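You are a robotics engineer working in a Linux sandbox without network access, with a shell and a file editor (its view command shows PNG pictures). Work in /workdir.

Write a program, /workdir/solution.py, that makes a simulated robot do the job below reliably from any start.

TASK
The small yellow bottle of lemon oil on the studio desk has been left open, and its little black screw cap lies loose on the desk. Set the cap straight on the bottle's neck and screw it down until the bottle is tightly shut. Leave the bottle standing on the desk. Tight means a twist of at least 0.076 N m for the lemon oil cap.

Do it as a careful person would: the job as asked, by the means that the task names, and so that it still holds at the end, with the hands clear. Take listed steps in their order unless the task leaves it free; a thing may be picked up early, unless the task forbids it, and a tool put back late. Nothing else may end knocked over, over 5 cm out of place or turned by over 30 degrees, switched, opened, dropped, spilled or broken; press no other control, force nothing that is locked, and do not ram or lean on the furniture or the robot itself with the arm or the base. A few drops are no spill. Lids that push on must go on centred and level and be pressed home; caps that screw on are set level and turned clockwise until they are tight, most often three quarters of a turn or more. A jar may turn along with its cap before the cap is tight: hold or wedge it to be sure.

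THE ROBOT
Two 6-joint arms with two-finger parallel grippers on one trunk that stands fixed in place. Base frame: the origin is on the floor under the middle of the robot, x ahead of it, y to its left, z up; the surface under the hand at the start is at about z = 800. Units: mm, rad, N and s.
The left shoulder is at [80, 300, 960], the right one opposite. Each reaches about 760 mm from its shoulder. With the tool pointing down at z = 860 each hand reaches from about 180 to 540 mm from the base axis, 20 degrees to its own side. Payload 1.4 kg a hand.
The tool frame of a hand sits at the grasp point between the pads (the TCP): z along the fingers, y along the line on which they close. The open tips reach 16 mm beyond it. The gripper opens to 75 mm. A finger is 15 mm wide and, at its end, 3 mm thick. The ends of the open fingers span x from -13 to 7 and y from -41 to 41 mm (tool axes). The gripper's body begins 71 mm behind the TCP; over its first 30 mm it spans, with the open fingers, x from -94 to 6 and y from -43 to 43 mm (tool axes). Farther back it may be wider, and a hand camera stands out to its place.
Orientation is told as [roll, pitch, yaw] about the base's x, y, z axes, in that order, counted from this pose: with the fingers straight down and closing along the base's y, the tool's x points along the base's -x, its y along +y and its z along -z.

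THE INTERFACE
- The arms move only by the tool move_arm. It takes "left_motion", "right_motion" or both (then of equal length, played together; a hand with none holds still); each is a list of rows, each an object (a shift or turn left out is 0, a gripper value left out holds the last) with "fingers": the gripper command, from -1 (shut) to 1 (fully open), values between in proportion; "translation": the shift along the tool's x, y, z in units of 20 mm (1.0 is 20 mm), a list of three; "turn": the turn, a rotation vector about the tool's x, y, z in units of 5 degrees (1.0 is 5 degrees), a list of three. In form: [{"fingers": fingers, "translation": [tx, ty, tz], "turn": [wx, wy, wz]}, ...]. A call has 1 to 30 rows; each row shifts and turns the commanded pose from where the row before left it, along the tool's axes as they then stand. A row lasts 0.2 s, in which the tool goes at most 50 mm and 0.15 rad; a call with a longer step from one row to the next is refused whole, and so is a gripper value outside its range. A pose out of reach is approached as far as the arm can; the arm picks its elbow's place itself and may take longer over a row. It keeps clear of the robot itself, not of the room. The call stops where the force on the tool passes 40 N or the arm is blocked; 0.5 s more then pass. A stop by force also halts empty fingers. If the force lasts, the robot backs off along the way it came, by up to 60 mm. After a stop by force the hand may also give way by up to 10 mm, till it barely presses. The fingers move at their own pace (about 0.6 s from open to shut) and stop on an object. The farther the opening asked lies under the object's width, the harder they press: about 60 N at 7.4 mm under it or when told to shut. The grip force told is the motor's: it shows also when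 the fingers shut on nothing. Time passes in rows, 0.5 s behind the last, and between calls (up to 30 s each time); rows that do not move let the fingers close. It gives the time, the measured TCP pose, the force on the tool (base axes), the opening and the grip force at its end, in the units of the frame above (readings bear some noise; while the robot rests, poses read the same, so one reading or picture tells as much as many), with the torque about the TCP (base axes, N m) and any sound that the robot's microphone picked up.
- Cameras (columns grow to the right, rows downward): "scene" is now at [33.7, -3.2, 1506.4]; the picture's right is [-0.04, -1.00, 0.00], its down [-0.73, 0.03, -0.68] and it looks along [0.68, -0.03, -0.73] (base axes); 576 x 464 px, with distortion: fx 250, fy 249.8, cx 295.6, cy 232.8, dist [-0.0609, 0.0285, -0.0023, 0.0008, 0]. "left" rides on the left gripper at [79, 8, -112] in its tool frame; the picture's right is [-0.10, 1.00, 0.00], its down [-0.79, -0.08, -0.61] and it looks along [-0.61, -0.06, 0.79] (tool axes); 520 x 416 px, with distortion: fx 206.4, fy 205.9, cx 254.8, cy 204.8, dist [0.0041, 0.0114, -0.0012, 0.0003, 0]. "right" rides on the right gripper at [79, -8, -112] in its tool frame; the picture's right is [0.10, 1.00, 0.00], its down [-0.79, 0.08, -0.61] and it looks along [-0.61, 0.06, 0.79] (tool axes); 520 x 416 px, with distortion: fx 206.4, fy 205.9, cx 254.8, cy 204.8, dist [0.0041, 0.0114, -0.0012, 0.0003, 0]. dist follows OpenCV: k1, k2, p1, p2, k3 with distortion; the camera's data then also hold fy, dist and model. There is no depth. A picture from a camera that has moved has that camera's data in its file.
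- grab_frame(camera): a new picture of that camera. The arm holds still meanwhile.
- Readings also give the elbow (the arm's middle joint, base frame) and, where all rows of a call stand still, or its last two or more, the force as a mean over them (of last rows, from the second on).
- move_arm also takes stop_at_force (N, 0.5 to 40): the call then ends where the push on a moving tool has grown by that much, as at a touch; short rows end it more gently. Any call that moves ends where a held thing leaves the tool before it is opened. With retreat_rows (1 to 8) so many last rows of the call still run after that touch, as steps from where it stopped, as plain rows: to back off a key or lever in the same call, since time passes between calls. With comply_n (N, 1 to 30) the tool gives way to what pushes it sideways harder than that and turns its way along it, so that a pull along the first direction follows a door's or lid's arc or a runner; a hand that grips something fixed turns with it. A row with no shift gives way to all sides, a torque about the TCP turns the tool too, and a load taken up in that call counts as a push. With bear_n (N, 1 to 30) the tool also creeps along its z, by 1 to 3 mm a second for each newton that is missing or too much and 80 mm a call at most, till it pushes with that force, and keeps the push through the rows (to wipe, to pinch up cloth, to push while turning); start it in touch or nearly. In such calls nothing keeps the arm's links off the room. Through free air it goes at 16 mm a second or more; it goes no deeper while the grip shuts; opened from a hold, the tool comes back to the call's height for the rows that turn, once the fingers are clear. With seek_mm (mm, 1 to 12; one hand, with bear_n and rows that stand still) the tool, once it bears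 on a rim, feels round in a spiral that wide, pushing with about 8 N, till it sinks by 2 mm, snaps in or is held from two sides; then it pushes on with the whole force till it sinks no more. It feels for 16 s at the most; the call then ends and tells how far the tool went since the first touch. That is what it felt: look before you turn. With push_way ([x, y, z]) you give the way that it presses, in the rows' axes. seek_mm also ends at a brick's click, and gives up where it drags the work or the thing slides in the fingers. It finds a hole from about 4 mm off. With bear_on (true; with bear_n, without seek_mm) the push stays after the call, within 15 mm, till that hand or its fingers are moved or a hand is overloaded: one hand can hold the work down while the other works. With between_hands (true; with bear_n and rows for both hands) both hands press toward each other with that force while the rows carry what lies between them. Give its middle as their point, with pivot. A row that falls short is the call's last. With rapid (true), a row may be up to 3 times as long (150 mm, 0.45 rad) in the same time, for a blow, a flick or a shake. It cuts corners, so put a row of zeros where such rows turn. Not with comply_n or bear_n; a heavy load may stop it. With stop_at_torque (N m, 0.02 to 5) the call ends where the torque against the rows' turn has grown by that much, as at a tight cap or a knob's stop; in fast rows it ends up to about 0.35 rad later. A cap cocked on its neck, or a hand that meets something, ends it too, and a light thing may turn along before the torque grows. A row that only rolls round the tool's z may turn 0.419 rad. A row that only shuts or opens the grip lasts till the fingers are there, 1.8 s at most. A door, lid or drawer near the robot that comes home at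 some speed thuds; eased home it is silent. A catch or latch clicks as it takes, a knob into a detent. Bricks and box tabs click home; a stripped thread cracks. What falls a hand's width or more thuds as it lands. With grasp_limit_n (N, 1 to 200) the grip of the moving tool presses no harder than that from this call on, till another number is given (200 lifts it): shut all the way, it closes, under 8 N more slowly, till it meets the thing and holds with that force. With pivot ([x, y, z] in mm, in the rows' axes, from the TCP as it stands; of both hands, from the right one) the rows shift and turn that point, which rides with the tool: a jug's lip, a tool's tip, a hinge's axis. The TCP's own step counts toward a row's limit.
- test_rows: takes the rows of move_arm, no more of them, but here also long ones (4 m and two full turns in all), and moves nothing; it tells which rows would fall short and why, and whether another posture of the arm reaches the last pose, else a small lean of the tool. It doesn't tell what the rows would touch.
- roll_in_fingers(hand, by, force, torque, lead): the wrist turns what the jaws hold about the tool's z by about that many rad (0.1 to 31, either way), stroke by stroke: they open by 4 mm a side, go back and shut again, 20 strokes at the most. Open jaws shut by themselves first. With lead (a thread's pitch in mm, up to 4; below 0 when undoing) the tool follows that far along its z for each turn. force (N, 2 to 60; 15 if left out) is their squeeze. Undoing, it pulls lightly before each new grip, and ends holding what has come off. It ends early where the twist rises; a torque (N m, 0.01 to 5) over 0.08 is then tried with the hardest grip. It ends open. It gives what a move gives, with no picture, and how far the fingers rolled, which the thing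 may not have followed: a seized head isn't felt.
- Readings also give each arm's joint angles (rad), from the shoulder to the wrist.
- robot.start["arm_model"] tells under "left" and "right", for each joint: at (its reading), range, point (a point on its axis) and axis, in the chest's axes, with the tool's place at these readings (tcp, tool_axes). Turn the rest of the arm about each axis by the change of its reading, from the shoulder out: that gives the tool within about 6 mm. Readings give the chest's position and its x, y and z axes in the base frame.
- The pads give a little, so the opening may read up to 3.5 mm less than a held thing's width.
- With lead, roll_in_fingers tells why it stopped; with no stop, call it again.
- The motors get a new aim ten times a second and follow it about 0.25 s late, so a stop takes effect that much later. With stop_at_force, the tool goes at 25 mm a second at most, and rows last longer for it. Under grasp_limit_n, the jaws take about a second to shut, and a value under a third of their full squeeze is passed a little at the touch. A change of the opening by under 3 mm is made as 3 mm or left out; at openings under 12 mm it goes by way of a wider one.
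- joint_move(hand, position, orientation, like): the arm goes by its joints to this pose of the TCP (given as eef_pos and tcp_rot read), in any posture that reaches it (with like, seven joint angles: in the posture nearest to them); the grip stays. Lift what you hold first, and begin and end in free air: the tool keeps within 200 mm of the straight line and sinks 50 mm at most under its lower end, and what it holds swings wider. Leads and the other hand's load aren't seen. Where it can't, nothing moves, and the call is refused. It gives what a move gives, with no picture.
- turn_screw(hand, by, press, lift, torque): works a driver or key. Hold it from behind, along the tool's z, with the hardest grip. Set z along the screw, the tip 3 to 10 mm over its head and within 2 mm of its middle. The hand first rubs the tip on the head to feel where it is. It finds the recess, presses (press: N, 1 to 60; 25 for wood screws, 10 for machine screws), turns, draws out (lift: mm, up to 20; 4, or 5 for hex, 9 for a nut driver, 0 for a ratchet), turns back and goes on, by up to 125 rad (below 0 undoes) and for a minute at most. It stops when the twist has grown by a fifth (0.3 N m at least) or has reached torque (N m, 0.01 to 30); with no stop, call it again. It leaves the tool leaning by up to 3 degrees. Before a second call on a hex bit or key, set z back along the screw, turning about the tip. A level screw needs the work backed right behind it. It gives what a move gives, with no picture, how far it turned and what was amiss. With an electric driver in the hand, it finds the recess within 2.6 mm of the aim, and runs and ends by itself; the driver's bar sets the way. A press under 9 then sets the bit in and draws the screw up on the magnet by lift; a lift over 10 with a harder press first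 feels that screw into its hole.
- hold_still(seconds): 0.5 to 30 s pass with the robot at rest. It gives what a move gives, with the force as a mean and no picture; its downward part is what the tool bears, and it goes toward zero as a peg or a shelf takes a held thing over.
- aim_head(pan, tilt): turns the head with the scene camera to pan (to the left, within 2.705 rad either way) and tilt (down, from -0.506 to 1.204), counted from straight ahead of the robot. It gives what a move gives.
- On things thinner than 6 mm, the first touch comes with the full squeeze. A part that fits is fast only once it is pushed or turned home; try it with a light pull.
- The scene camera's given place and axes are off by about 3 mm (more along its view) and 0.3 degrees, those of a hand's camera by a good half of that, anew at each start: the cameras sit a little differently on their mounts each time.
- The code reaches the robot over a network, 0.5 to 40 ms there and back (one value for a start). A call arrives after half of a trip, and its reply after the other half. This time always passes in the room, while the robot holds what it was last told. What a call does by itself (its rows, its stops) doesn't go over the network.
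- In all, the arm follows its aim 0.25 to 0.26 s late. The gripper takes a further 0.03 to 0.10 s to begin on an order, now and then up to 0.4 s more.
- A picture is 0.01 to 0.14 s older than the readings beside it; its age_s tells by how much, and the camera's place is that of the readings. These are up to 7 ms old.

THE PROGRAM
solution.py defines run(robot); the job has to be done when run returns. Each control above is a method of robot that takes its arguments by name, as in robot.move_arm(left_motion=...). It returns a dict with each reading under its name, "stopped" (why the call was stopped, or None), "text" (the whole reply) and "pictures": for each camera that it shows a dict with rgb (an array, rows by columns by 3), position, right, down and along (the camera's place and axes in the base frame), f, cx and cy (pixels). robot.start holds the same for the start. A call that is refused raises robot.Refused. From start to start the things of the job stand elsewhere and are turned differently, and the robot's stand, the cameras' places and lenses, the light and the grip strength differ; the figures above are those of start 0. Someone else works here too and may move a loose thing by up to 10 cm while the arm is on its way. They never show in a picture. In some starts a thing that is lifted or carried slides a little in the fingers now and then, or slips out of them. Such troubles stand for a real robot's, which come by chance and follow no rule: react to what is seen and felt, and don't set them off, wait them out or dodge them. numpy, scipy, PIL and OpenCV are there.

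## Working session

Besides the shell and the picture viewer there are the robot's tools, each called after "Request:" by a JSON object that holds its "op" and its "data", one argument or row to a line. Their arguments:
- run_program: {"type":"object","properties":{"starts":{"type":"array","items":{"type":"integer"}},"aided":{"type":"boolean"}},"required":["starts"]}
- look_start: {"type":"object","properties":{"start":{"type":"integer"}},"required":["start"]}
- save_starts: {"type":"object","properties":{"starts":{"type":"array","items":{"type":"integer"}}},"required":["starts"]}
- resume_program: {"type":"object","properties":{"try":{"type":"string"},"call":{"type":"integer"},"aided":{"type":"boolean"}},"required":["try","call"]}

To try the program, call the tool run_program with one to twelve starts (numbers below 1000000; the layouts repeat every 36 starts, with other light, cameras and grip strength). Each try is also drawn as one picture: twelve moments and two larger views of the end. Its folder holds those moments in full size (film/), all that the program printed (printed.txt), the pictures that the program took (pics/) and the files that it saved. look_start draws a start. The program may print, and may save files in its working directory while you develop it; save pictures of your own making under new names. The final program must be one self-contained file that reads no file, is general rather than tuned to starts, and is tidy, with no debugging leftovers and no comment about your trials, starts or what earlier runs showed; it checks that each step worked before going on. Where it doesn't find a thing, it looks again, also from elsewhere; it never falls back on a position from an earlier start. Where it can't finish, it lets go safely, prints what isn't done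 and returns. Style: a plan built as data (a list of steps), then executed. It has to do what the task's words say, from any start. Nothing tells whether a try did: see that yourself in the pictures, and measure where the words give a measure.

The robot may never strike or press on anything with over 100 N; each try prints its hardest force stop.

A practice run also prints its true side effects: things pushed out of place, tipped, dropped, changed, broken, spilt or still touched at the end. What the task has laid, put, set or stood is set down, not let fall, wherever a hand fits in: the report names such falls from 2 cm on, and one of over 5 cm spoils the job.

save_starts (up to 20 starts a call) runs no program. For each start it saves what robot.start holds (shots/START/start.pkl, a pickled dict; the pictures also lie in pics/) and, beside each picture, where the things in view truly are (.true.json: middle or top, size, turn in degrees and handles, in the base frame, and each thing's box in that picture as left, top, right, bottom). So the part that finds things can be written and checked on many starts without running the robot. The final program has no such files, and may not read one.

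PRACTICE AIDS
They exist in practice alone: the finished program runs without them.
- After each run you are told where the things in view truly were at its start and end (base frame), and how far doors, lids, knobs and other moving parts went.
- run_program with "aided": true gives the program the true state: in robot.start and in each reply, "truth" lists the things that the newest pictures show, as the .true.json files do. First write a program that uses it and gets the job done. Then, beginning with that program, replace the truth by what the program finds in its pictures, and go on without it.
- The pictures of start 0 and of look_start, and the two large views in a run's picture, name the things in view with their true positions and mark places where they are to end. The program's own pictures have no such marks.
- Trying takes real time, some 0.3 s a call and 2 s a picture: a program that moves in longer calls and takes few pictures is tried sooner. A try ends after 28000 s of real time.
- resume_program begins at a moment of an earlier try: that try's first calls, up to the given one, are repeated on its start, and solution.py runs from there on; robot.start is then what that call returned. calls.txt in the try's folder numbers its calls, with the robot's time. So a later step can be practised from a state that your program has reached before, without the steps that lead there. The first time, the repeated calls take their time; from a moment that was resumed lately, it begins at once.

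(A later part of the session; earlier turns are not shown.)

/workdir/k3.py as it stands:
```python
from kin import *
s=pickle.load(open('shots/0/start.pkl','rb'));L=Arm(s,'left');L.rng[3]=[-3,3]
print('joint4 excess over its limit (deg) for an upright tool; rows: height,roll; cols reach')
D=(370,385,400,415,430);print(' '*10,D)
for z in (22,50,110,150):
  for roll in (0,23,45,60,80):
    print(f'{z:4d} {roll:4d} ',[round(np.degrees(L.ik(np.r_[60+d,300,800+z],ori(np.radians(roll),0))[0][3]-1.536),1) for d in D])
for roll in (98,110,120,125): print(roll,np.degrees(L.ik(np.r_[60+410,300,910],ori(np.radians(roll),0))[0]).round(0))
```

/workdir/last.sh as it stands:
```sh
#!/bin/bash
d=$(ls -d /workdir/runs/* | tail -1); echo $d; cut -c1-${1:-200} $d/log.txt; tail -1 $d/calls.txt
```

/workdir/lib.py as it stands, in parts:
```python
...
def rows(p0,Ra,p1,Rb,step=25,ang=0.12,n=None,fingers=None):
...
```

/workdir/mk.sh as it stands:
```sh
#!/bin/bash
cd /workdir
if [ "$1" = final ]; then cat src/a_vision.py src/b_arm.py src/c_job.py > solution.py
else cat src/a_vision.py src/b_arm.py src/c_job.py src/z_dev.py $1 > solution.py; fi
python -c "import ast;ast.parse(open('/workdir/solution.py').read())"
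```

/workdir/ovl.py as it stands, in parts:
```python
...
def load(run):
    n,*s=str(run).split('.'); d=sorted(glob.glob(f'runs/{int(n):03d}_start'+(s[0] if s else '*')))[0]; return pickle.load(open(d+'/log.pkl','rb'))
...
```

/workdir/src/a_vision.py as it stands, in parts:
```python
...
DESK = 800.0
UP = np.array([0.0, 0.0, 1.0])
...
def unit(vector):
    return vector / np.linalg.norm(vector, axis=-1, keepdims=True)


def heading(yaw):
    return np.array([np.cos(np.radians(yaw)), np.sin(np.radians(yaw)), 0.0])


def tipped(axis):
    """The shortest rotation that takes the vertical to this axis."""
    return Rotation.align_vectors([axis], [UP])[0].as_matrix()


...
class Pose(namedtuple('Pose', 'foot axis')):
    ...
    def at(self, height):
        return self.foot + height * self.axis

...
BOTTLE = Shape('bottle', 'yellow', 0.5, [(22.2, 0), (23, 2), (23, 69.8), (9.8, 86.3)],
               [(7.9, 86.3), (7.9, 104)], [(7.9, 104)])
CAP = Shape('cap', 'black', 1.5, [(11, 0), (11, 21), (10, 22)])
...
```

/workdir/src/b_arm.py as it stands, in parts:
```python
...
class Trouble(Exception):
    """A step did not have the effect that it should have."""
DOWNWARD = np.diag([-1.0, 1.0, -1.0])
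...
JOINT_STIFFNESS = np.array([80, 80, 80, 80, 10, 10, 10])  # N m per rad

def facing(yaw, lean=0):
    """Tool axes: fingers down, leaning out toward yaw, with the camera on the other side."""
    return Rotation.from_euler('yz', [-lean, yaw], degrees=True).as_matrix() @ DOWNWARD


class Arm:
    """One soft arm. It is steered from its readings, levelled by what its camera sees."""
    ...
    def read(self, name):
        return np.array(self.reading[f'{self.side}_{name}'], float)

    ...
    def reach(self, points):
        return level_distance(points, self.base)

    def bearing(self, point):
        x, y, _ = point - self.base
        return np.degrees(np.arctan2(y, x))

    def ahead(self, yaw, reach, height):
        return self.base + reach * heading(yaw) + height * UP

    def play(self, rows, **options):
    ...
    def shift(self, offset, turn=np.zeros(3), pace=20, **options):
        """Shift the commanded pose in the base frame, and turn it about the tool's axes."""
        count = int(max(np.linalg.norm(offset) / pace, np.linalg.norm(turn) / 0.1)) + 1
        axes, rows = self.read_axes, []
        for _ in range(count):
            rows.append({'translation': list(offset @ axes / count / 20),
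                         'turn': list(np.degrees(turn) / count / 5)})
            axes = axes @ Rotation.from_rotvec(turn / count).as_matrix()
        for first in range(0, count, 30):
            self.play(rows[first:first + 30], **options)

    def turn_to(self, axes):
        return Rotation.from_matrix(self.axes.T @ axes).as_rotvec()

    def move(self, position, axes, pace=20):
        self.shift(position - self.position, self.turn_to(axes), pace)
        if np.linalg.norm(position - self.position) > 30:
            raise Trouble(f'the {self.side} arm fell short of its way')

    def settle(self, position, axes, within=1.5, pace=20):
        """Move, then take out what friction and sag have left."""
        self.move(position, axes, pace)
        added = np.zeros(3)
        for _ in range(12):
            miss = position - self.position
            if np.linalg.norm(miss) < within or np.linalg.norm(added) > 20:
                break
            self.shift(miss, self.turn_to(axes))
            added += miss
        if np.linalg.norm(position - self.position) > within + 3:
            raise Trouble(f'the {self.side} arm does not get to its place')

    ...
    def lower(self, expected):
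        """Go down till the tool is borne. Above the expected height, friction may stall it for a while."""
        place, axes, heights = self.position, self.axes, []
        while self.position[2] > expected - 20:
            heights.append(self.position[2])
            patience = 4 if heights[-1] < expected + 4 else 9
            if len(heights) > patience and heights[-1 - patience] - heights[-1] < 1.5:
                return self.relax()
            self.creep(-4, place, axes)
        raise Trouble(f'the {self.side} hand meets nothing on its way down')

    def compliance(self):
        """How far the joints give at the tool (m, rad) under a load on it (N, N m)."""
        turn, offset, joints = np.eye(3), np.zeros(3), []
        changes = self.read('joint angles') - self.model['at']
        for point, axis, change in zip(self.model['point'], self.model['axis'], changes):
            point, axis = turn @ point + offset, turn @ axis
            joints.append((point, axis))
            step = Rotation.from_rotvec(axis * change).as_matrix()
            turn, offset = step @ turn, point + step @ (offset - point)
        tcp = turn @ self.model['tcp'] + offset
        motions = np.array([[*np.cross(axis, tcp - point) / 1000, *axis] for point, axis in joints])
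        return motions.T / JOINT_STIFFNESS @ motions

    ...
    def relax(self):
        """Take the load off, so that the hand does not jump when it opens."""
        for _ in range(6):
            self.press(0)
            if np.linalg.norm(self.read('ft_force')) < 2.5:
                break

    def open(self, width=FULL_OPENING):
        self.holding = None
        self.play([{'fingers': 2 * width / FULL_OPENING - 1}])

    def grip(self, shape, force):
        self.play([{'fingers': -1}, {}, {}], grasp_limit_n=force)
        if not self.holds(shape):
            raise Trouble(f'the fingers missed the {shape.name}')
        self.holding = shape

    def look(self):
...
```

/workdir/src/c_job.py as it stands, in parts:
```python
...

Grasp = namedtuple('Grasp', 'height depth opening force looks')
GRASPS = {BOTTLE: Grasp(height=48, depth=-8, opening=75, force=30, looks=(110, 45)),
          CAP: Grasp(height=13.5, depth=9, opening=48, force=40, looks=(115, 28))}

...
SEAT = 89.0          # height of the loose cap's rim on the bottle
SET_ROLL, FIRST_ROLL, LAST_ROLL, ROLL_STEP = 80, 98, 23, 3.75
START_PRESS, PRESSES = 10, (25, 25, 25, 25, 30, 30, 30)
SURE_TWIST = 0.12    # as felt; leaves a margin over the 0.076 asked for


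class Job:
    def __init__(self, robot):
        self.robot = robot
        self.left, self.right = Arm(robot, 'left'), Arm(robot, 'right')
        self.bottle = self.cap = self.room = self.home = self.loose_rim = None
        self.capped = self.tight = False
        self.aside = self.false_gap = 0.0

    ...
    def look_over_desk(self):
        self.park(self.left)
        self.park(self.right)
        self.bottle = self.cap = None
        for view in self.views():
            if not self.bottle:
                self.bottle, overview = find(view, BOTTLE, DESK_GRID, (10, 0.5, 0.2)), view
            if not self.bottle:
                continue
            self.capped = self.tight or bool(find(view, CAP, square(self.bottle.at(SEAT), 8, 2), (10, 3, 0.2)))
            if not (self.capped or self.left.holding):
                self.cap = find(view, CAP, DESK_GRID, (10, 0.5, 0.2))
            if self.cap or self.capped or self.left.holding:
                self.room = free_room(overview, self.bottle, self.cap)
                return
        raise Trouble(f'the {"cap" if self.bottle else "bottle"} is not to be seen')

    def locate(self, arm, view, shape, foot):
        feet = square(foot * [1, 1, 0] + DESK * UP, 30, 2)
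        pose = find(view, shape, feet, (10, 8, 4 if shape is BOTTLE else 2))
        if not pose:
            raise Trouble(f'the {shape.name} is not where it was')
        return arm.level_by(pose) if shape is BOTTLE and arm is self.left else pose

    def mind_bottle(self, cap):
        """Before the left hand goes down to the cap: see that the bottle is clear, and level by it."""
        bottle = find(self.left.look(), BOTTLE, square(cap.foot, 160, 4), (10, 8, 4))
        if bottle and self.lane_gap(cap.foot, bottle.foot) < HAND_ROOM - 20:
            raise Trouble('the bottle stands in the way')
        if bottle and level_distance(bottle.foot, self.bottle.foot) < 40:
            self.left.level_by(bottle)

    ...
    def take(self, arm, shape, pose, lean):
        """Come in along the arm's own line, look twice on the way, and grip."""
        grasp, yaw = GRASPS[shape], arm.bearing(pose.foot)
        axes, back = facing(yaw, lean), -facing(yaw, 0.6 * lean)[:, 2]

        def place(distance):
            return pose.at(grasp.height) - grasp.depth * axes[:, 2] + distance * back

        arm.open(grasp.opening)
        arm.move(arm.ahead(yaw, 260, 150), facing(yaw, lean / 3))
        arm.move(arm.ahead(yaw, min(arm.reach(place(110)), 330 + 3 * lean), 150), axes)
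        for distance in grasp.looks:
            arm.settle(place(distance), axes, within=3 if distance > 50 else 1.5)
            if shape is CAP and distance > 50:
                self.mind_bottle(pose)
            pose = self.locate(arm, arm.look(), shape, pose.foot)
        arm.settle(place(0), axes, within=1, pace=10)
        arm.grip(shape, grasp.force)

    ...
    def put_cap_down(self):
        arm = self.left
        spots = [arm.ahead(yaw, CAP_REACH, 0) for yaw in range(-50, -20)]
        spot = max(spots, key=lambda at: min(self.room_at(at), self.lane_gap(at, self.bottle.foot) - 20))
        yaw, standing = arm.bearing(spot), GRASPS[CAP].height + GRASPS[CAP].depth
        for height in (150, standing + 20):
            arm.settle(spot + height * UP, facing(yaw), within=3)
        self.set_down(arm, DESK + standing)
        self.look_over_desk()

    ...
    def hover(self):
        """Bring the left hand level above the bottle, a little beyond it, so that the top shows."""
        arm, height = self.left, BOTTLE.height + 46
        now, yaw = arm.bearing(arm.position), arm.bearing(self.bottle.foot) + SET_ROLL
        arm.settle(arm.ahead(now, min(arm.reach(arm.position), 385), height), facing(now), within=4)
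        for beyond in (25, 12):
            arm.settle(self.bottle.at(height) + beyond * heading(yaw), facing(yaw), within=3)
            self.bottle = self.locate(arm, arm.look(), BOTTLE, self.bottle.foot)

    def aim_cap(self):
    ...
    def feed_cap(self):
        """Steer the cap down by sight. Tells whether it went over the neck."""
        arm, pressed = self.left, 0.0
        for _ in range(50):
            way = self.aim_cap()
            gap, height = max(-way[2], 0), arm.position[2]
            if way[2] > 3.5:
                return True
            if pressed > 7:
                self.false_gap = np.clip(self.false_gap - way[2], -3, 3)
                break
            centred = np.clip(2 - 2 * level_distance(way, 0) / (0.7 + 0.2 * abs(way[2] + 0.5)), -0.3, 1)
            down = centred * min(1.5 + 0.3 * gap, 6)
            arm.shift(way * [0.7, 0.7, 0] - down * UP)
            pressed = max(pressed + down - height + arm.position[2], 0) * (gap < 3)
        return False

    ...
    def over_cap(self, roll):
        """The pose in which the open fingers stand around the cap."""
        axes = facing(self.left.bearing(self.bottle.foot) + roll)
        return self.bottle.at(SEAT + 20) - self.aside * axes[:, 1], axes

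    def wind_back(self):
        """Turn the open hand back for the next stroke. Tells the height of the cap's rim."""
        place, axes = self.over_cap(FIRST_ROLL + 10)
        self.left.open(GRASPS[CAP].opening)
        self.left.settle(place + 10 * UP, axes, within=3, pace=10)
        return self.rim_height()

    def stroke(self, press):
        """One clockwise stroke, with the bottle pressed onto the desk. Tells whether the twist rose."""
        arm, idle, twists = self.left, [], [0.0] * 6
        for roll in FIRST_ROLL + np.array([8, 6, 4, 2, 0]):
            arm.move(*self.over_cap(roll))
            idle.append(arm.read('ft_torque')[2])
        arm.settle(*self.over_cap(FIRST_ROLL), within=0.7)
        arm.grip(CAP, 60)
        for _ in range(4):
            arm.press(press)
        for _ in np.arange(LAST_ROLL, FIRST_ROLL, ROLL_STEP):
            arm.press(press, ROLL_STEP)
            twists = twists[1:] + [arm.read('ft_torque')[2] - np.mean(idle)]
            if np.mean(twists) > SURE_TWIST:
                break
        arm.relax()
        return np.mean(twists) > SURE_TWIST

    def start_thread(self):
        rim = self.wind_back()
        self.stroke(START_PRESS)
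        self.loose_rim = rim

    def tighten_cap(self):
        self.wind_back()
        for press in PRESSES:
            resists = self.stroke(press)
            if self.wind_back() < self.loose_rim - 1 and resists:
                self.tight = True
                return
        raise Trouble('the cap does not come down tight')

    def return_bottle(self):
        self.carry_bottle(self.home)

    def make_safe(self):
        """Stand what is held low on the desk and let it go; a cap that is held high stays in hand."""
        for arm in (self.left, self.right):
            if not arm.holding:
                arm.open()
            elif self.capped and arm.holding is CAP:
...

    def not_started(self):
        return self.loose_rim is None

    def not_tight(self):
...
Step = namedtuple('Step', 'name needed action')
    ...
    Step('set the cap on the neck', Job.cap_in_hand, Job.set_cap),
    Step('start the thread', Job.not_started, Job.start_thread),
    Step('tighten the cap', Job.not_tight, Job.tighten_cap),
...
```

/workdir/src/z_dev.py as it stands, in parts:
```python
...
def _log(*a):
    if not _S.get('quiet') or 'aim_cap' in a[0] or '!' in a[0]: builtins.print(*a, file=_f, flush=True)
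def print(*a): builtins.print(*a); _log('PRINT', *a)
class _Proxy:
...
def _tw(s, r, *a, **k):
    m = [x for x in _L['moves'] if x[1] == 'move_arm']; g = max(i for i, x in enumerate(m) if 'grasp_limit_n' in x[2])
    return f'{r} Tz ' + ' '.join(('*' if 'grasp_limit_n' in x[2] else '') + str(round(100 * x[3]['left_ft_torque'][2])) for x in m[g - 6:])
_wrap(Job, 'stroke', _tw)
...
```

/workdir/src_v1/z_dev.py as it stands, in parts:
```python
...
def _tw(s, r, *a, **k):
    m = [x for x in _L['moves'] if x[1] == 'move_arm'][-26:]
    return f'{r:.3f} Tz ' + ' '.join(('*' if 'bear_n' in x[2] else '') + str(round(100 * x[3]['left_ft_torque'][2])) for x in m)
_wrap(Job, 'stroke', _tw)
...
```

```bash
cd /workdir; python k3.py; python - <<'E'
import pickle
s=pickle.load(open('shots/0/start.pkl','rb'));print(s['arm_model']['left'])
E
grep -n "!" runs/028_start4/log.txt | head -20; head -c 1500 runs/028_start21/log.txt; grep -n "stroke\|rim_h" runs/028_start21/log.txt
```

```text
joint4 excess over its limit (deg) for an upright tool; rows: height,roll; cols reach
           (370, 385, 400, 415, 430)
  22    0  [np.float64(-36.2), np.float64(-33.9), np.float64(-31.4), np.float64(-28.6), np.float64(-25.4)]
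  22   23  [np.float64(-36.7), np.float64(-34.4), np.float64(-31.9), np.float64(-29.2), np.float64(-26.1)]
  22   45  [np.float64(-37.8), np.float64(-35.7), np.float64(-33.4), np.float64(-30.8), np.float64(-27.9)]
  22   60  [np.float64(-39.0), np.float64(-36.9), np.float64(-34.7), np.float64(-32.3), np.float64(-29.6)]
  22   80  [np.float64(-40.7), np.float64(-38.8), np.float64(-36.8), np.float64(-34.6), np.float64(-32.1)]
  50    0  [np.float64(-31.0), np.float64(-28.7), np.float64(-26.3), np.float64(-23.4), np.float64(-20.2)]
  50   23  [np.float64(-31.4), np.float64(-29.2), np.float64(-26.8), np.float64(-24.1), np.float64(-20.9)]
  50   45  [np.float64(-32.5), np.float64(-30.5), np.float64(-28.2), np.float64(-25.7), np.float64(-22.8)]
  50   60  [np.float64(-33.6), np.float64(-31.7), np.float64(-29.5), np.float64(-27.2), np.float64(-24.5)]
  50   80  [np.float64(-35.2), np.float64(-33.4), np.float64(-31.5), np.float64(-29.4), np.float64(-27.0)]
 110    0  [np.float64(-18.9), np.float64(-16.7), np.float64(-14.1), np.float64(-10.9), np.float64(-7.0)]
 110   23  [np.float64(-19.3), np.float64(-17.2), np.float64(-14.6), np.float64(-11.7), np.float64(-7.9)]
 110   45  [np.float64(-20.4), np.float64(-18.4), np.float64(-16.1), np.float64(-13.4), np.float64(-10.2)]
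 110   60  [np.float64(-21.4), np.float64(-19.6), np.float64(-17.5), np.float64(-15.0), np.float64(-12.1)]
 110   80  [np.float64(-22.9), np.float64(-21.3), np.float64(-19.4), np.float64(-17.3), np.float64(-14.8)]
 150    0  [np.float64(-10.0), np.float64(-7.6), np.float64(-4.6), np.float64(-0.7), np.float64(5.3)]
 150   23  [np.float64(-10.5), np.float64(-8.2), np.float64(-5.3), np.float64(-1.6), np.float64(3.7)]
 150   45  [np.float64(-11.7), np.float64(-9.5), np.float64(-7.0), np.float64(-3.9), np.float64(0.3)]
 150   60  [np.float64(-12.7), np.float64(-10.8), np.float64(-8.5), np.float64(-5.8), np.float64(-2.2)]
 150   80  [np.float64(-14.2), np.float64(-12.6), np.float64(-10.6), np.float64(-8.3), np.float64(-5.5)]
98 [-6. 31. 81. 68. 90. 92.]
110 [ -6.  29.  84.  67.  90. 104.]
120 [ -6.  27.  86.  66.  90. 114.]
125 [ -6.  27.  87.  66.  90. 118.]
{'at': [-0.00489, 0.46548, 0.0, 1.62787, 1.04406, 1.56364, -0.00524], 'range': [[-2.58309, 3.01942], [-1.53589, 2.05949], [0.0, 0.0], [0.03491, 3.05433], [-1.53589, 1.53589], [0.03491, 3.10669], [-2.05949, 2.05949]], 'point': [[60.0, 300.0, -40.9], [80.0, 300.1, 0.0], [80.0, 300.1, 0.0], [198.5, 300.6, 235.9], [440.8, 301.8, 165.6], [480.6, 302.0, 91.8], [441.2, 301.6, 56.3]], 'axis': [[0.0, 0.0, -1.0], [-0.0048, 1.0, 0.0], [0.0, 0.0, 0.0], [-0.0048, 1.0, 0.0], [-0.0048, 1.0, 0.0], [1.0, 0.0048, 0.0043], [-0.0043, 0.0071, 1.0]], 'slides': [False, False, False, False, False, False, False], 'tcp': [397.8, 300.7, -74.9], 'tool_axes': [[-1.0, 0.0004, -0.0043], [0.0004, 1.0, -0.0071], [0.0043, -0.0071, -1.0]]}
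39:   ! left hand out of reach, approached as far as the arm can: row 5 (row 5: joint 4 at its end (1 is at the shoulder); short by 8.0 mm and 0.105 rad)
46:   ! left hand out of reach, approached as far as the arm can: row 10 (row 10: joint 4 at its end (1 is at the shoulder); short by 8.0 mm and 0.017 rad)
47:   ! left hand out of reach, approached as far as the arm can: row 1 (row 1: joint 4 at its end (1 is at the shoulder); short by 8.0 mm and 0.017 rad)
48:   ! left hand out of reach, approached as far as the arm can: row 1 (row 1: joint 4 at its end (1 is at the shoulder); short by 6.0 mm and 0.017 rad)
54:   ! left hand out of reach, approached as far as the arm can: row 4 (row 4: joint 4 at its end (1 is at the shoulder); short by 8.0 mm and 0.0 rad)
55:   ! left hand out of reach, approached as far as the arm can: row 1 (row 1: joint 4 at its end (1 is at the shoulder); short by 5.0 mm and 0.017 rad)
56:   ! left hand out of reach, approached as far as the arm can: row 1 (row 1: joint 4 at its end (1 is at the shoulder); short by 3.0 mm and 0.017 rad)
57:   ! left hand out of reach, approached as far as the arm can: row 1 (row 1: joint 4 at its end (1 is at the shoulder); short by 7.0 mm and 0.0 rad)
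58:   ! left hand out of reach, approached as far as the arm can: row 1 (row 1: joint 4 at its end (1 is at the shoulder); short by 7.0 mm and 0.017 rad)
67:   ! left hand out of reach, approached as far as the arm can: row 4 (row 4: joint 4 at its end (1 is at the shoulder); short by 10.0 mm and 0.105 rad)
74:   ! left hand out of reach, approached as far as the arm can: row 10 (row 10: joint 4 at its end (1 is at the shoulder); short by 11.0 mm and 0.017 rad)
75:   ! left hand out of reach, approached as far as the arm can: row 1 (row 1: joint 4 at its end (1 is at the shoulder); short by 13.0 mm and 0.017 rad)
76:   ! left hand out of reach, approached as far as the arm can: row 1 (row 1: joint 4 at its end (1 is at the shoulder); short by 10.0 mm and 0.017 rad)
83:   ! left hand out of reach, approached as far as the arm can: row 10 (row 10: joint 4 at its end (1 is at the shoulder); short by 9.0 mm and 0.017 rad)
84:   ! left hand out of reach, approached as far as the arm can: row 1 (row 1: joint 4 at its end (1 is at the shoulder); short by 11.0 mm and 0.017 rad)
85:   ! left hand out of reach, approached as far as the arm can: row 1 (row 1: joint 4 at its end (1 is at the shoulder); short by 9.0 mm and 0.017 rad)
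92:   ! left hand out of reach, approached as far as the arm can: row 10 (row 10: joint 4 at its end (1 is at the shoulder); short by 11.0 mm and 0.017 rad)
93:   ! left hand out of reach, approached as far as the arm can: row 1 (row 1: joint 4 at its end (1 is at the shoulder); short by 13.0 mm and 0.017 rad)
94:   ! left hand out of reach, approached as far as the arm can: row 1 (row 1: joint 4 at its end (1 is at the shoulder); short by 9.0 mm and 0.017 rad)
101:   ! left hand out of reach, approached as far as the arm can: row 10 (row 10: joint 4 at its end (1 is at the shoulder); short by 9.0 mm and 0.017 rad)
== let go @ 0
== look over the desk @ 2
 pic0 @10 scene b[565, 72, 852] t0 y75 c[480, 90, 811] t0 y-90
    fit0 bottle [559.8  73.7 799.9] ax[-0.  0.] q0.89
    fit1 cap [475.9  92.1 800. ] ax[-0. -0.] q1.00
== move the bottle out of the way @ 10
 pic1 @17 right b[565, 72, 852] t0 y75 c[480, 90, 811] t0 y-90
    fit2 bottle [567.5  62.  790.1] ax[-0.4  1.1] q0.90
 pic2 @24 right b[565, 72, 852] t0 y75 c[480, 90, 811] t0 y-90
    fit3 bottle [571.5  68.4 791.4] ax[-1.9 -0.1] q0.82
  grip @30-31 right [574.9  72.2 833.7] w43.4 lev[0. 0.]
  lift @31-40 [573.9  72.  844. ] F[ 4.4  3.5 -1. ]
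  lower @47-58 [375.9  31.1 832.3] F[-0.1  0.9  0.7]
 pic3 @65 scene b[366, 32, 852] t0 y85 c[480, 90, 811] t0 y-90
    fit4 bottle [362.3  34.3 799.9] ax[-0.1  0. ] q0.75
    fit5 cap [475.9  92.1 800. ] ax[-0. -0.] q1.00
== stand the cap within upright reach @ 65
 pic4 @71 left b[366, 32, 852] t0 y85 c[480, 90, 811] t0 y-90
    fit6 bottle [368.2  38.8 792.6] ax[-0.1 -2.9] q0.90
 pic5 @73 left b[366, 32, 852] t0 y85 c[480, 90, 811] t0 y-90
    fit7 cap [483.3  88.9 795.6] ax[-0.6  0.7] q1.00
 pic6 @76 left b[366, 32, 852] t0 y85 c[480, 90, 811] t0 y-90
    fit8 cap [482.3  86.8 797.3] ax[-0.9  0.2] q1.00
  grip @81-82 left [481.1  87.6 818.5] w21.1 lev[0.1 2.9]
  lift @82-87 [480.4  87.7 828.5] F[ 3.4 -0.9 -0.6]
  lower @89-101 [442.2 109.4 820.2] F[-1.1 -0.5 -0.4]
 pic7 @108 scene b[366, 32, 852] t0 y85 c[442, 108, 811] t0 y-93
    fit9 bottle [362.3  34.3 799.9] ax[-0.1  0. ] q0.75
    fit73:  rim_height @222-224 88.56
75:  stroke @224-269 False Tz -6 1 2 0 3 -2 *2 2 7 3 -4 11 4 8 6 10 8 7 10 3 9 8 3 10 7 6 -1 8 7 4 2 5 8 5 3 3 1
95:  rim_height @294-296 88.18
97:  stroke @296-340 False Tz 3 -3 4 5 -1 4 *-2 2 0 1 -2 7 11 10 7 4 10 9 11 14 12 17 14 11 13 14 12 13 14 10 13 10 1 0 6 2 5
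127:  rim_height @416-418 87.10
129:  stroke @418-455 False Tz 3 6 3 4 4 6 *0 1 -1 3 5 8 5 8 9 7 11 12 10 11 11 13 10 14 10 11 14 13 14 15 16 0 7 6 2 5 4
148:  rim_height @479-481 86.27
150:  stroke @481-523 True Tz -3 1 1 -5 1 -4 *1 -7 -4 -9 -1 13 9 10 8 13 12 13 15 12 16 11 12 19 16 20 24 21 12 13 4 10 4 1
154:  rim_height @526-528 85.39
```

```bash
cd /workdir; cp -r src src_v2; python - <<'E'
import re
p='src/b_arm.py'; s=open(p).read()
a=s.index('    def compliance(self):'); b=s.index('    def open(self')
new='''    def chain(self, angles):
        """The tool's place (m) and axes at these joint angles, and how each joint moves and turns it."""
        turn, offset, joints = np.eye(3), np.zeros(3), []
        for point, axis, change in zip(self.model['point'], self.model['axis'], angles - self.model['at']):
            point, axis = turn @ point + offset, turn @ axis
            joints.append((point, axis))
            step = Rotation.from_rotvec(axis * change).as_matrix()
            turn, offset = step @ turn, point + step @ (offset - point)
        tcp = turn @ self.model['tcp'] + offset
        motions = np.array([[*np.cross(axis, tcp - point) / 1000, *axis] for point, axis in joints])
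        return tcp / 1000, turn @ np.transpose(self.model['tool_axes']), motions

    def command_for(self, angles, load):
        """The pose to command for the soft joints to stay at these angles while they press down."""
        return self.chain(angles - load * self.chain(angles)[2][:, 2] / JOINT_STIFFNESS)[:2]

    def press(self, force, place, axes):
        """Go half the way toward these axes, the vertical through this place, and this downward push."""
        angles, load = self.read('joint angles'), self.read('ft_force')[2]
        way = np.append((place - self.position) * [1e-3, 1e-3, 0], self.read_axes @ self.turn_to(axes))
        change = np.linalg.lstsq(self.chain(angles)[2].T, way / 2, rcond=1e-2)[0]
        start, frame = self.command_for(angles, load)
        end, end_frame = self.command_for(angles + change, load + np.clip((force - load) / 2, -4, 4))
        turn = Rotation.from_matrix(frame.T @ end_frame).as_rotvec()
        self.play([row(1000 * (end - start) @ frame, turn)])

    def bear(self, force):
        """Bring the downward push to this force, with the tool kept where it is."""
        place, axes = self.position, self.axes
        for _ in range(16):
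            self.press(force, place, axes)
            if abs(self.read('ft_force')[2] - force) < 1.5:
                break

'''
s=s[:a]+new+s[b:]
s=s.replace("return self.relax()","return self.bear(0)")
s=s.replace('''            rows.append({'translation': list(offset @ axes / count / 20),
                         'turn': list(np.degrees(turn) / count / 5)})
''','''            rows.append(row(offset @ axes / count, turn / count))
''')
s=s.replace('''def facing(yaw, lean=0):
    """Tool axes: fingers down, leaning out toward yaw, with the camera on the other side."""
    return Rotation.from_euler('yz', [-lean, yaw], degrees=True).as_matrix() @ DOWNWARD
''','''def facing(yaw, lean=0, roll=0):
    """Tool axes: fingers down, leaning out toward yaw; unrolled, the camera is on the other side."""
    return Rotation.from_euler('zyz', [roll, -lean, yaw], degrees=True).as_matrix() @ DOWNWARD


def row(offset, turn):
    return {'translation': list(offset / 20), 'turn': list(np.degrees(turn) / 5)}
''')
open(p,'w').write(s)
E
cat > x1.py <<'E'

def mkarm(r, side, lev):
    a = Arm.__new__(Arm); a.robot, a.side, a.reading = r, side, r.start
    a.base = np.array([60, 300 if side == 'left' else -300, DESK]); a.holding = None
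    a.levelling = tipped(unit(np.append(np.radians(lev), 1)))
    a.model = r.start.get('arm_model', {}).get(side) or MODEL
    return a
MODEL = {'at': [-0.00489, 0.46548, 0.0, 1.62787, 1.04406, 1.56364, -0.00524], 'point': [[60.0, 300.0, -40.9], [80.0, 300.1, 0.0], [80.0, 300.1, 0.0], [198.5, 300.6, 235.9], [440.8, 301.8, 165.6], [480.6, 302.0, 91.8], [441.2, 301.6, 56.3]], 'axis': [[0.0, 0.0, -1.0], [-0.0048, 1.0, 0.0], [0.0, 0.0, 0.0], [-0.0048, 1.0, 0.0], [-0.0048, 1.0, 0.0], [1.0, 0.0048, 0.0043], [-0.0043, 0.0071, 1.0]], 'tcp': [397.8, 300.7, -74.9], 'tool_axes': [[-1.0, 0.0004, -0.0043], [0.0004, 1.0, -0.0071], [0.0043, -0.0071, -1.0]]}
def tru(r, arm, tag):
    t = {x['name'][10:]: x for x in r._r.grab_frame(camera='left')['truth'] if 'lemon' in x['name']}
    b, c = t.get('bottle'), t.get('cap')
    e = np.degrees(np.cross(-UP, arm.axes[:, 2]))[:2]
    _log(tag, arm.position, 'tilt', e, 'F', arm.read('ft_force'), 'T', np.round(arm.read('ft_torque') * 100), '| b', b and (*map(int,b['centre']), b['tilt'], b['yaw']), 'c', c and (*map(int,c['centre']), c['yaw']))
def run(robot):
    r = _Proxy(robot); arm = mkarm(r, 'left', LEV); arm.play([{}])
    tru(r, arm, 'start'); place, axes = arm.position, arm.axes
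    yaw = np.degrees(np.arctan2(-axes[1, 0], -axes[0, 0]))
    for f in range(10):
        arm.press(28, place, facing(yaw)); tru(r, arm, f'p{f}')
    for i in range(21):
        arm.press(28, place, facing(yaw - 3.75 * (i + 1)))
        if i % 2: tru(r, arm, f'r{i}')
    for f in range(10):
        arm.press(0, place, facing(yaw - 3.75 * 20)); tru(r, arm, f'u{f}')
    arm.open(48); tru(r, arm, 'open')
    pickle.dump(_L, open('log.pkl', 'wb'))
LEV = [4.6, -0.9]
E
./mk.sh x1.py; grep -n "grip @" runs/028_start12/log.txt
```

```text
22:  grip @54-55 right [538.1 -97.3 849.8] w43.0 lev[0. 0.]
35:  grip @106-107 left [432.1  93.2 825.7] w21.0 lev[-0.9 -0.4]
62:  grip @180-181 left [365.1   9.8 909.7] w20.6 lev[-0.6 -0.3]
```

Request:
{"op": "resume_program", "data": {
  "try": "025_start5",
  "call": 319,
  "aided": true
}}

```text
start 5: the program ran to its end; ended at 313 s after 75 calls; force stops 0; side effects: none; picture: runs/029_start5/film.png
truly, at the start (base frame, mm): lemon oil bottle middle [401.0, -48.0, 852.0], turned 168.0 degrees; headphones middle [471.0, 295.0, 842.0], turned -70.0 degrees; headphone lead middle [445.0, 473.0, 808.0]; left control key middle [317.0, 186.0, 678.0], slid to -0.0 (shut 0.0, open 2.0); microphone boom middle [465.0, -405.0, 1027.0], turned to -0.0 degrees (shut -5.0, open 45.0); left alt key middle [317.0, 157.0, 678.0], slid to -0.0 (shut 0.0, open 2.0); right arrow key middle [317.0, -141.0, 678.0], slid to -0.0 (shut 0.0, open 2.0); function key middle [317.0, 132.0, 678.0], slid to -0.0 (shut 0.0, open 2.0); down arrow key middle [317.0, -122.0, 678.0], slid to -0.0 (shut 0.0, open 2.0); left arrow key middle [317.0, -102.0, 678.0], slid to -0.0 (shut 0.0, open 2.0); space bar middle [317.0, 60.0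, 678.0], slid to -0.0 (shut 0.0, open 2.0); gate pedal footswitch middle [616.0, -242.0, 847.0], slid to -0.0 (shut 0.0, open 4.0); lemon oil cap middle [480.0, 40.0, 811.0], turned -90.0 degrees; right control key middle [317.0, -46.0, 678.0], slid to -0.0 (shut 0.0, open 2.0); right alt key middle [317.0, -16.0, 678.0], slid to -0.0 (shut 0.0, open 2.0); gate pedal middle [650.0, -245.0, 820.0], turned -95.0 degrees
truly, at the end (base frame, mm): lemon oil bottle middle [350.0, 14.0, 852.0], turned 151.0 degrees; lemon oil cap middle [350.0, 14.0, 897.0], turned 49.0 degrees; right alt key middle [317.0, -16.0, 678.0], slid to -0.0 (shut 0.0, open 2.0); space bar middle [317.0, 60.0, 678.0], slid to -0.0 (shut 0.0, open 2.0); right control key middle [317.0, -46.0, 678.0], slid to -0.0 (shut 0.0, open 2.0); computer keyboard middle [359.0, 20.0, 667.0], turned -90.0 degrees; function key middle [317.0, 132.0, 678.0], slid to -0.0 (shut 0.0, open 2.0); left arrow key middle [317.0, -102.0, 678.0], slid to -0.0 (shut 0.0, open 2.0); microphone boom middle [465.0, -405.0, 1027.0], turned to -0.0 degrees (shut -5.0, open 45.0); down arrow key middle [317.0, -122.0, 678.0], slid to -0.0 (shut 0.0, open 2.0); left alt key middle [317.0, 157.0, 678.0], slid to -0.0 (shut 0.0, open 2.0); right arrow key middle [317.0, -141.0, 678.0], slid to -0.0 (shut 0.0, open 2.0); left control key middle [317.0, 186.0, 678.0], slid to -0.0 (shut 0.0, open 2.0); headphones middle [471.0, 295.0, 842.0], turned -70.0 degrees; keyboard tray middle [550.0, -62.0, 649.0], slid to 0.0 (shut 0.0, open 260.0); pick box middle [670.0, -85.0, 823.0], turned -78.0 degrees
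truly, parts that move: left control key slides from 0 (shut) to 2 (open) mm: -0 at the start, -0 to -0 on the way, -0 at the end; microphone boom turns from -5 (shut) to 45 (open) degrees: -0 at the start, -0 to -0 on the way, -0 at the end; left alt key slides from 0 (shut) to 2 (open) mm: -0 at the start, -0 to -0 on the way, -0 at the end; right arrow key slides from 0 (shut) to 2 (open) mm: -0 at the start, -0 to -0 on the way, -0 at the end; function key slides from 0 (shut) to 2 (open) mm: -0 at the start, -0 to -0 on the way, -0 at the end; down arrow key slides from 0 (shut) to 2 (open) mm: -0 at the start, -0 to -0 on the way, -0 at the end; left arrow key slides from 0 (shut) to 2 (open) mm: -0 at the start, -0 to -0 on the way, -0 at the end; space bar slides from 0 (shut) to 2 (open) mm: -0 at the start, -0 to -0 on the way, -0 at the end
```

```bash
cd /workdir; ./last.sh
```

```text
/workdir/runs/029_start5
start [349.5   2.6 913.7] tilt [ 0.2 -0.1] F [-0.3 -1.2 -0.6] T [ 0.  4. -3.] | b (353, 19, 852, 0, 171.0) c (353, 19, 897, 124.0)
p0 [349.4   2.9 913.2] tilt [ 0.2 -0.1] F [ 4.8 -3.8  3.7] T [ 9.  7. -6.] | b (353, 19, 852, 0, 171.0) c (353, 19, 897, 124.0)
p1 [349.    3.6 912.4] tilt [ 0.2 -0. ] F [ 4.8 -3.8  7.3] T [15. 16. -1.] | b (353, 19, 852, 0, 171.0) c (353, 19, 897, 124.0)
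p2 [348.5   4.  911.8] tilt [0.3 0.1] F [ 3.9 -3.  10.5] T [18. 20.  0.] | b (353, 19, 852, 0, 171.0) c (353, 19, 897, 124.0)
p3 [348.3   4.3 911.1] tilt [0.3 0.3] F [ 2.4 -3.8 15.2] T [19. 25.  2.] | b (353, 19, 852, 0, 171.0) c (353, 19, 897, 124.0)
p4 [347.6   4.5 910.3] tilt [0.4 0.4] F [ 0.5 -0.1 17.3] T [22. 25. -3.] | b (353, 19, 852, 0, 171.0) c (353, 19, 897, 124.0)
p5 [346.3   4.5 909.1] tilt [0.6 0.7] F [ 0.2 -0.1 20.5] T [15. 26.  0.] | b (353, 19, 852, 0, 171.0) c (353, 19, 897, 124.0)
p6 [345.6   5.5 907.7] tilt [0.7 1. ] F [ 1.9 -0.5 24.4] T [24. 26.  0.] | b (353, 19, 852, 0, 171.0) c (353, 19, 897, 124.0)
p7 [345.3   5.7 905.9] tilt [0.8 1.1] F [ 1.8 -2.4 27.1] T [27. 35. -2.] | b (353, 19, 852, 0, 171.0) c (353, 19, 897, 124.0)
p8 [345.1   5.6 904.5] tilt [1.  1.3] F [ 1.1 -1.1 26.9] T [24. 33. -5.] | b (353, 19, 852, 0, 171.0) c (353, 19, 897, 124.0)
p9 [344.8   6.3 903.8] tilt [0.9 1.2] F [ 1.9 -2.7 28.3] T [32. 39. -1.] | b (353, 19, 852, 0, 171.0) c (353, 19, 897, 124.0)
r1 [345.2   6.3 902.9] tilt [0.8 0.9] F [-1.1  1.4 29.1] T [29. 42.  7.] | b (353, 19, 852, 0, 171.0) c (353, 19, 897, 119.0)
r3 [346.4   6.3 902.7] tilt [0.7 0.9] F [ 1.5 -1.8 30. ] T [36. 44.  6.] | b (353, 19, 852, 0, 171.0) c (353, 19, 897, 113.0)
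r5 [345.8   5.8 902.5] tilt [0.6 0.9] F [-1.6  0.7 26.2] T [31. 33.  8.] | b (353, 19, 852, 0, 171.0) c (353, 19, 897, 106.0)
r7 [346.6   5.9 902.2] tilt [0.7 0.9] F [-2.7  1.9 26.7] T [17. 15. 11.] | b (353, 19, 852, 0, 171.0) c (353, 19, 897, 98.0)
r9 [347.3   6.1 901.9] tilt [0.6 0.7] F [-0.5  0.2 28.4] T [19. 34.  9.] | b (353, 19, 852, 0, 171.0) c (353, 19, 897, 91.0)
r11 [347.8   6.  902. ] tilt [0.5 0.5] F [-2.   2.1 26.9] T [22. 35. 12.] | b (353, 19, 852, 0, 171.0) c (353, 19, 897, 83.0)
r13 [348.5   5.7 901.6] tilt [0.6 0.6] F [ 0.8  3.3 30.4] T [-9. 43. 15.] | b (353, 19, 852, 0, 170.0) c (353, 19, 897, 76.0)
r15 [348.7   3.4 902. ] tilt [0.3 0. ] F [-0.6  3.  27.9] T [10. 51. 15.] | b (352, 16, 852, 0, 164.0) c (352, 16, 897, 68.0)
r17 [349.    2.  901.9] tilt [0.  0.3] F [-0.1  4.2 27.4] T [21. 43. 22.] | b (352, 15, 852, 0, 159.0) c (352, 15, 897, 61.0)
r19 [348.7   1.1 902.4] tilt [-0.3  0.3] F [-0.5  2.4 28.8] T [25. 44. 20.] | b (351, 14, 852, 0, 155.0) c (351, 14, 897, 54.0)
u0 [348.7   0.3 906.4] tilt [-0.7 -0.1] F [ 3.1 -0.6 26.2] T [18. 35. 17.] | b (350, 13, 852, 0, 152.0) c (350, 14, 897, 49.0)
u1 [350.1  -0.7 908.1] tilt [-0.9 -0.5] F [ 0.2 -0.2 22. ] T [22. 38. 13.] | b (350, 13, 852, 0, 152.0) c (350, 14, 897, 49.0)
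u2 [350.3  -0.5 908.9] tilt [-1.  -0.6] F [ 0.5  0.6 18.6] T [27. 41.  8.] | b (350, 13, 852, 0, 152.0) c (350, 13, 897, 49.0)
u3 [350.4  -0.4 909.4] tilt [-0.9 -0.6] F [-4.7  5.4 12.6] T [ 0. 27. 12.] | b (350, 13, 852, 0, 152.0) c (350, 13, 897, 49.0)
u4 [350.7  -0.3 909.7] tilt [-0.9 -0.6] F [-3.3  4.5  9.4] T [10. 26.  9.] | b (350, 13, 852, 0, 151.0) c (350, 13, 897, 49.0)
u5 [350.7  -0.3 910.5] tilt [-0.8 -0.8] F [-4.6  6.   2.8] T [ 0. 20.  4.] | b (350, 13, 852, 0, 151.0) c (350, 13, 897, 49.0)
u6 [351.2  -0.6 910.9] tilt [-0.5 -0.5] F [ 3.4 -2.5  6.3] T [ -9.  14. -10.] | b (350, 13, 852, 0, 151.0) c (350, 13, 897, 49.0)
u7 [351.   -0.2 911. ] tilt [-0.5 -0.5] F [-2.7  3.5  0.7] T [-10.   7.   0.] | b (350, 13, 852, 0, 151.0) c (350, 13, 897, 49.0)
u8 [351.   -0.2 911.1] tilt [-0.5 -0.5] F [-2.6  1.6  2.2] T [-12.   5.  -5.] | b (350, 13, 852, 0, 151.0) c (350, 13, 897, 49.0)
u9 [351.    0.2 911.4] tilt [-0.5 -0.5] F [-0.9  1.1  1.7] T [-10.   1.  -5.] | b (350, 13, 852, 0, 151.0) c (350, 13, 897, 49.0)
open [352.1   2.2 911.6] tilt [ 0.1 -0.7] F [-2.1  2.5  0.4] T [-7.  0.  2.] | b (350, 14, 852, 0, 151.0) c (350, 14, 897, 49.0)
394 312.8 s grab_frame
```

```bash
cd /workdir; python - <<'E'
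p='src/b_arm.py'; s=open(p).read()
def rep(a,b):
    global s
    assert s.count(a)==1,(a,s.count(a)); s=s.replace(a,b)
rep('''        self.shift(position - self.position, self.turn_to(axes), pace)
        if np.linalg.norm(position - self.position) > 30:
            raise Trouble(f'the {self.side} arm fell short of its way')
''','''        for _ in range(6):
            self.shift(position - self.position, self.turn_to(axes), pace)
            if np.linalg.norm(position - self.position) < 30 and np.linalg.norm(self.turn_to(axes)) < 0.2:
                return
        raise Trouble(f'the {self.side} arm fell short of its way')
''')
rep('''        for _ in range(12):
            miss = position - self.position
            if np.linalg.norm(miss) < within or np.linalg.norm(added) > 20:
                break
            self.shift(miss, self.turn_to(axes))
            added += miss
        if np.linalg.norm(position - self.position) > within + 3:
''','''        for allowed in [within] * 9 + [2 * within] * 6:
            miss = position - self.position
            if np.linalg.norm(miss) < allowed or np.linalg.norm(added) > 25:
                break
            self.shift(miss * [0.6, 0.6, 1], 0.6 * self.turn_to(axes))
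            added += miss * [0.6, 0.6, 1]
        if np.linalg.norm(position - self.position) > within + 5:
''')
rep('''    def bear(self, force):
        """Bring the downward push to this force, with the tool kept where it is."""
        place, axes = self.position, self.axes
        for _ in range(16):
''','''    def bear(self, force, place, axes):
        """Bring the downward push to this force, with the tool kept to this place and these axes."""
        for _ in range(14):
''')
rep("return self.bear(0)","return self.bear(0, place, axes)")
open(p,'w').write(s)

p='src/c_job.py'; s=open(p).read()
rep('''SET_ROLL, FIRST_ROLL, LAST_ROLL, ROLL_STEP = 80, 98, 23, 3.75
START_PRESS, PRESSES = 10, (25, 25, 25, 25, 30, 30, 30)
SURE_TWIST = 0.12    # as felt; leaves a margin over the 0.076 asked for
''','''HIGH_LEAN = 8        # the wrist cannot hold the tool upright far above the desk
SET_ROLL, FIRST_ROLL, LAST_ROLL = 80, 105, 30
RUN_PRESSES, TIGHT_PRESSES = (12, 20, 25, 28), (28, 28, 32, 32)  # one stroke for each
SURE_TWIST = 0.11    # as felt; leaves a margin over the 0.076 asked for
''')
rep('''        arm.move(arm.ahead(yaw, min(arm.reach(place(110)), 330 + 3 * lean), 150), axes)
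        for distance in grasp.looks:
            arm.settle(place(distance), axes, within=3 if distance > 50 else 1.5)
            if shape is CAP and distance > 50:
                self.mind_bottle(pose)
            pose = self.locate(arm, arm.look(), shape, pose.foot)
''','''        arm.move(arm.ahead(yaw, min(arm.reach(place(grasp.far)), 330 + 3 * lean), 150), high_axes)
        arm.settle(place(grasp.far), high_axes, within=3)
        if shape is CAP:
            self.mind_bottle(pose)
        pose = self.locate(arm, arm.look(), shape, pose.foot)
        arm.settle(place(grasp.near), axes)
        pose = self.locate(arm, arm.look(), shape, pose.foot)
''')
rep('''        axes, back = facing(yaw, lean), -facing(yaw, 0.6 * lean)[:, 2]
''','''        axes, high_axes = facing(yaw, lean), facing(yaw, max(lean, HIGH_LEAN))
        back = -facing(yaw, 0.6 * lean)[:, 2]
''')
rep("'height depth opening force looks')","'height depth opening force far near')")
rep("looks=(110, 45)","far=110, near=45"); rep("looks=(115, 28)","far=115, near=28")
rep('''        for height in (150, standing + 20):
            arm.settle(spot + height * UP, facing(yaw), within=3)
''','''        arm.settle(spot + 150 * UP, facing(yaw, HIGH_LEAN), within=3)
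        arm.settle(spot + (standing + 20) * UP, facing(yaw), within=3)
''')
rep('''        arm, height = self.left, BOTTLE.height + 46
        now, yaw = arm.bearing(arm.position), arm.bearing(self.bottle.foot) + SET_ROLL
        arm.settle(arm.ahead(now, min(arm.reach(arm.position), 385), height), facing(now), within=4)
        for beyond in (25, 12):
            arm.settle(self.bottle.at(height) + beyond * heading(yaw), facing(yaw), within=3)
            self.bottle = self.locate(arm, arm.look(), BOTTLE, self.bottle.foot)
''','''        arm = self.left
        now, yaw = arm.bearing(arm.position), arm.bearing(self.bottle.foot)
        arm.settle(arm.ahead(now, min(arm.reach(arm.position), 385), 152), facing(now, HIGH_LEAN), within=4)
        for height, beyond, lean in ((152, 25, HIGH_LEAN / 2), (144, 12, 0)):
            place = self.bottle.at(height) + beyond * heading(yaw + SET_ROLL)
            arm.settle(place, facing(yaw, lean, SET_ROLL), within=3)
            self.bottle = self.locate(arm, arm.look(), BOTTLE, self.bottle.foot)
''')
rep("way * [0.7, 0.7, 0] - down * UP","way * [0.6, 0.6, 0] - down * UP")
rep("axes = facing(self.left.bearing(self.bottle.foot) + roll)","axes = facing(self.left.bearing(self.bottle.foot), 0, roll)")
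a=s.index('    def stroke(self'); b=s.index('    def return_bottle')
s=s[:a]+'''    def stroke(self, press):
        """One clockwise stroke, with the bottle pressed onto the desk. Tells its mean twist."""
        arm, idle, twists = self.left, [], []
        for roll in FIRST_ROLL + np.array([8, 6, 4, 2, 0]):
            arm.move(*self.over_cap(roll))
            idle.append(arm.read('ft_torque')[2])
        place, axes = self.over_cap(FIRST_ROLL)
        arm.settle(place, axes, within=0.7)
        arm.grip(CAP, 60)
        place = arm.position
        arm.bear(press, place, axes)
        for roll in np.linspace(FIRST_ROLL, LAST_ROLL, 21)[1:]:
            _, axes = self.over_cap(roll)
            arm.press(press, place, axes)
            twists.append(arm.read('ft_torque')[2])
        arm.bear(0, place, axes)
        return np.mean(twists[4:]) - np.mean(idle)

    def run_cap_down(self):
        rim = self.wind_back()
        if self.loose_rim is None:
            self.loose_rim = rim
        for press in RUN_PRESSES:
            self.stroke(press)
            rim = self.wind_back()
        if rim > self.loose_rim - 1:
            raise Trouble('the cap does not come down')
        self.run_down = True

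    def tighten_cap(self):
        """A tight cap resists through a whole stroke, in which it takes the bottle along."""
        self.wind_back()
        for press in TIGHT_PRESSES:
            twist = self.stroke(press)
            self.wind_back()
            if twist > SURE_TWIST:
                self.tight = True
                return
        raise Trouble('the twist does not rise')

'''+s[b:]
rep("self.capped = self.tight = False","self.capped = self.run_down = self.tight = False")
rep('''                arm.relax()
''','''                arm.bear(0, arm.position, arm.axes)
''')
rep('''    def not_started(self):
        return self.loose_rim is None
''','''    def not_run_down(self):
        return not self.run_down
''')
rep("Step('start the thread', Job.not_started, Job.start_thread)","Step('run the cap down the thread', Job.not_run_down, Job.run_cap_down)")
rep("self.capped = self.tight or bool","self.capped = self.run_down or bool")
open(p,'w').write(s)
p='src/z_dev.py'; s=open(p).read()
rep("return f'{r} Tz '","return f'{r:.3f} Tz '")
open(p,'w').write(s)
E
./mk.sh
```

```text
(no output)
```

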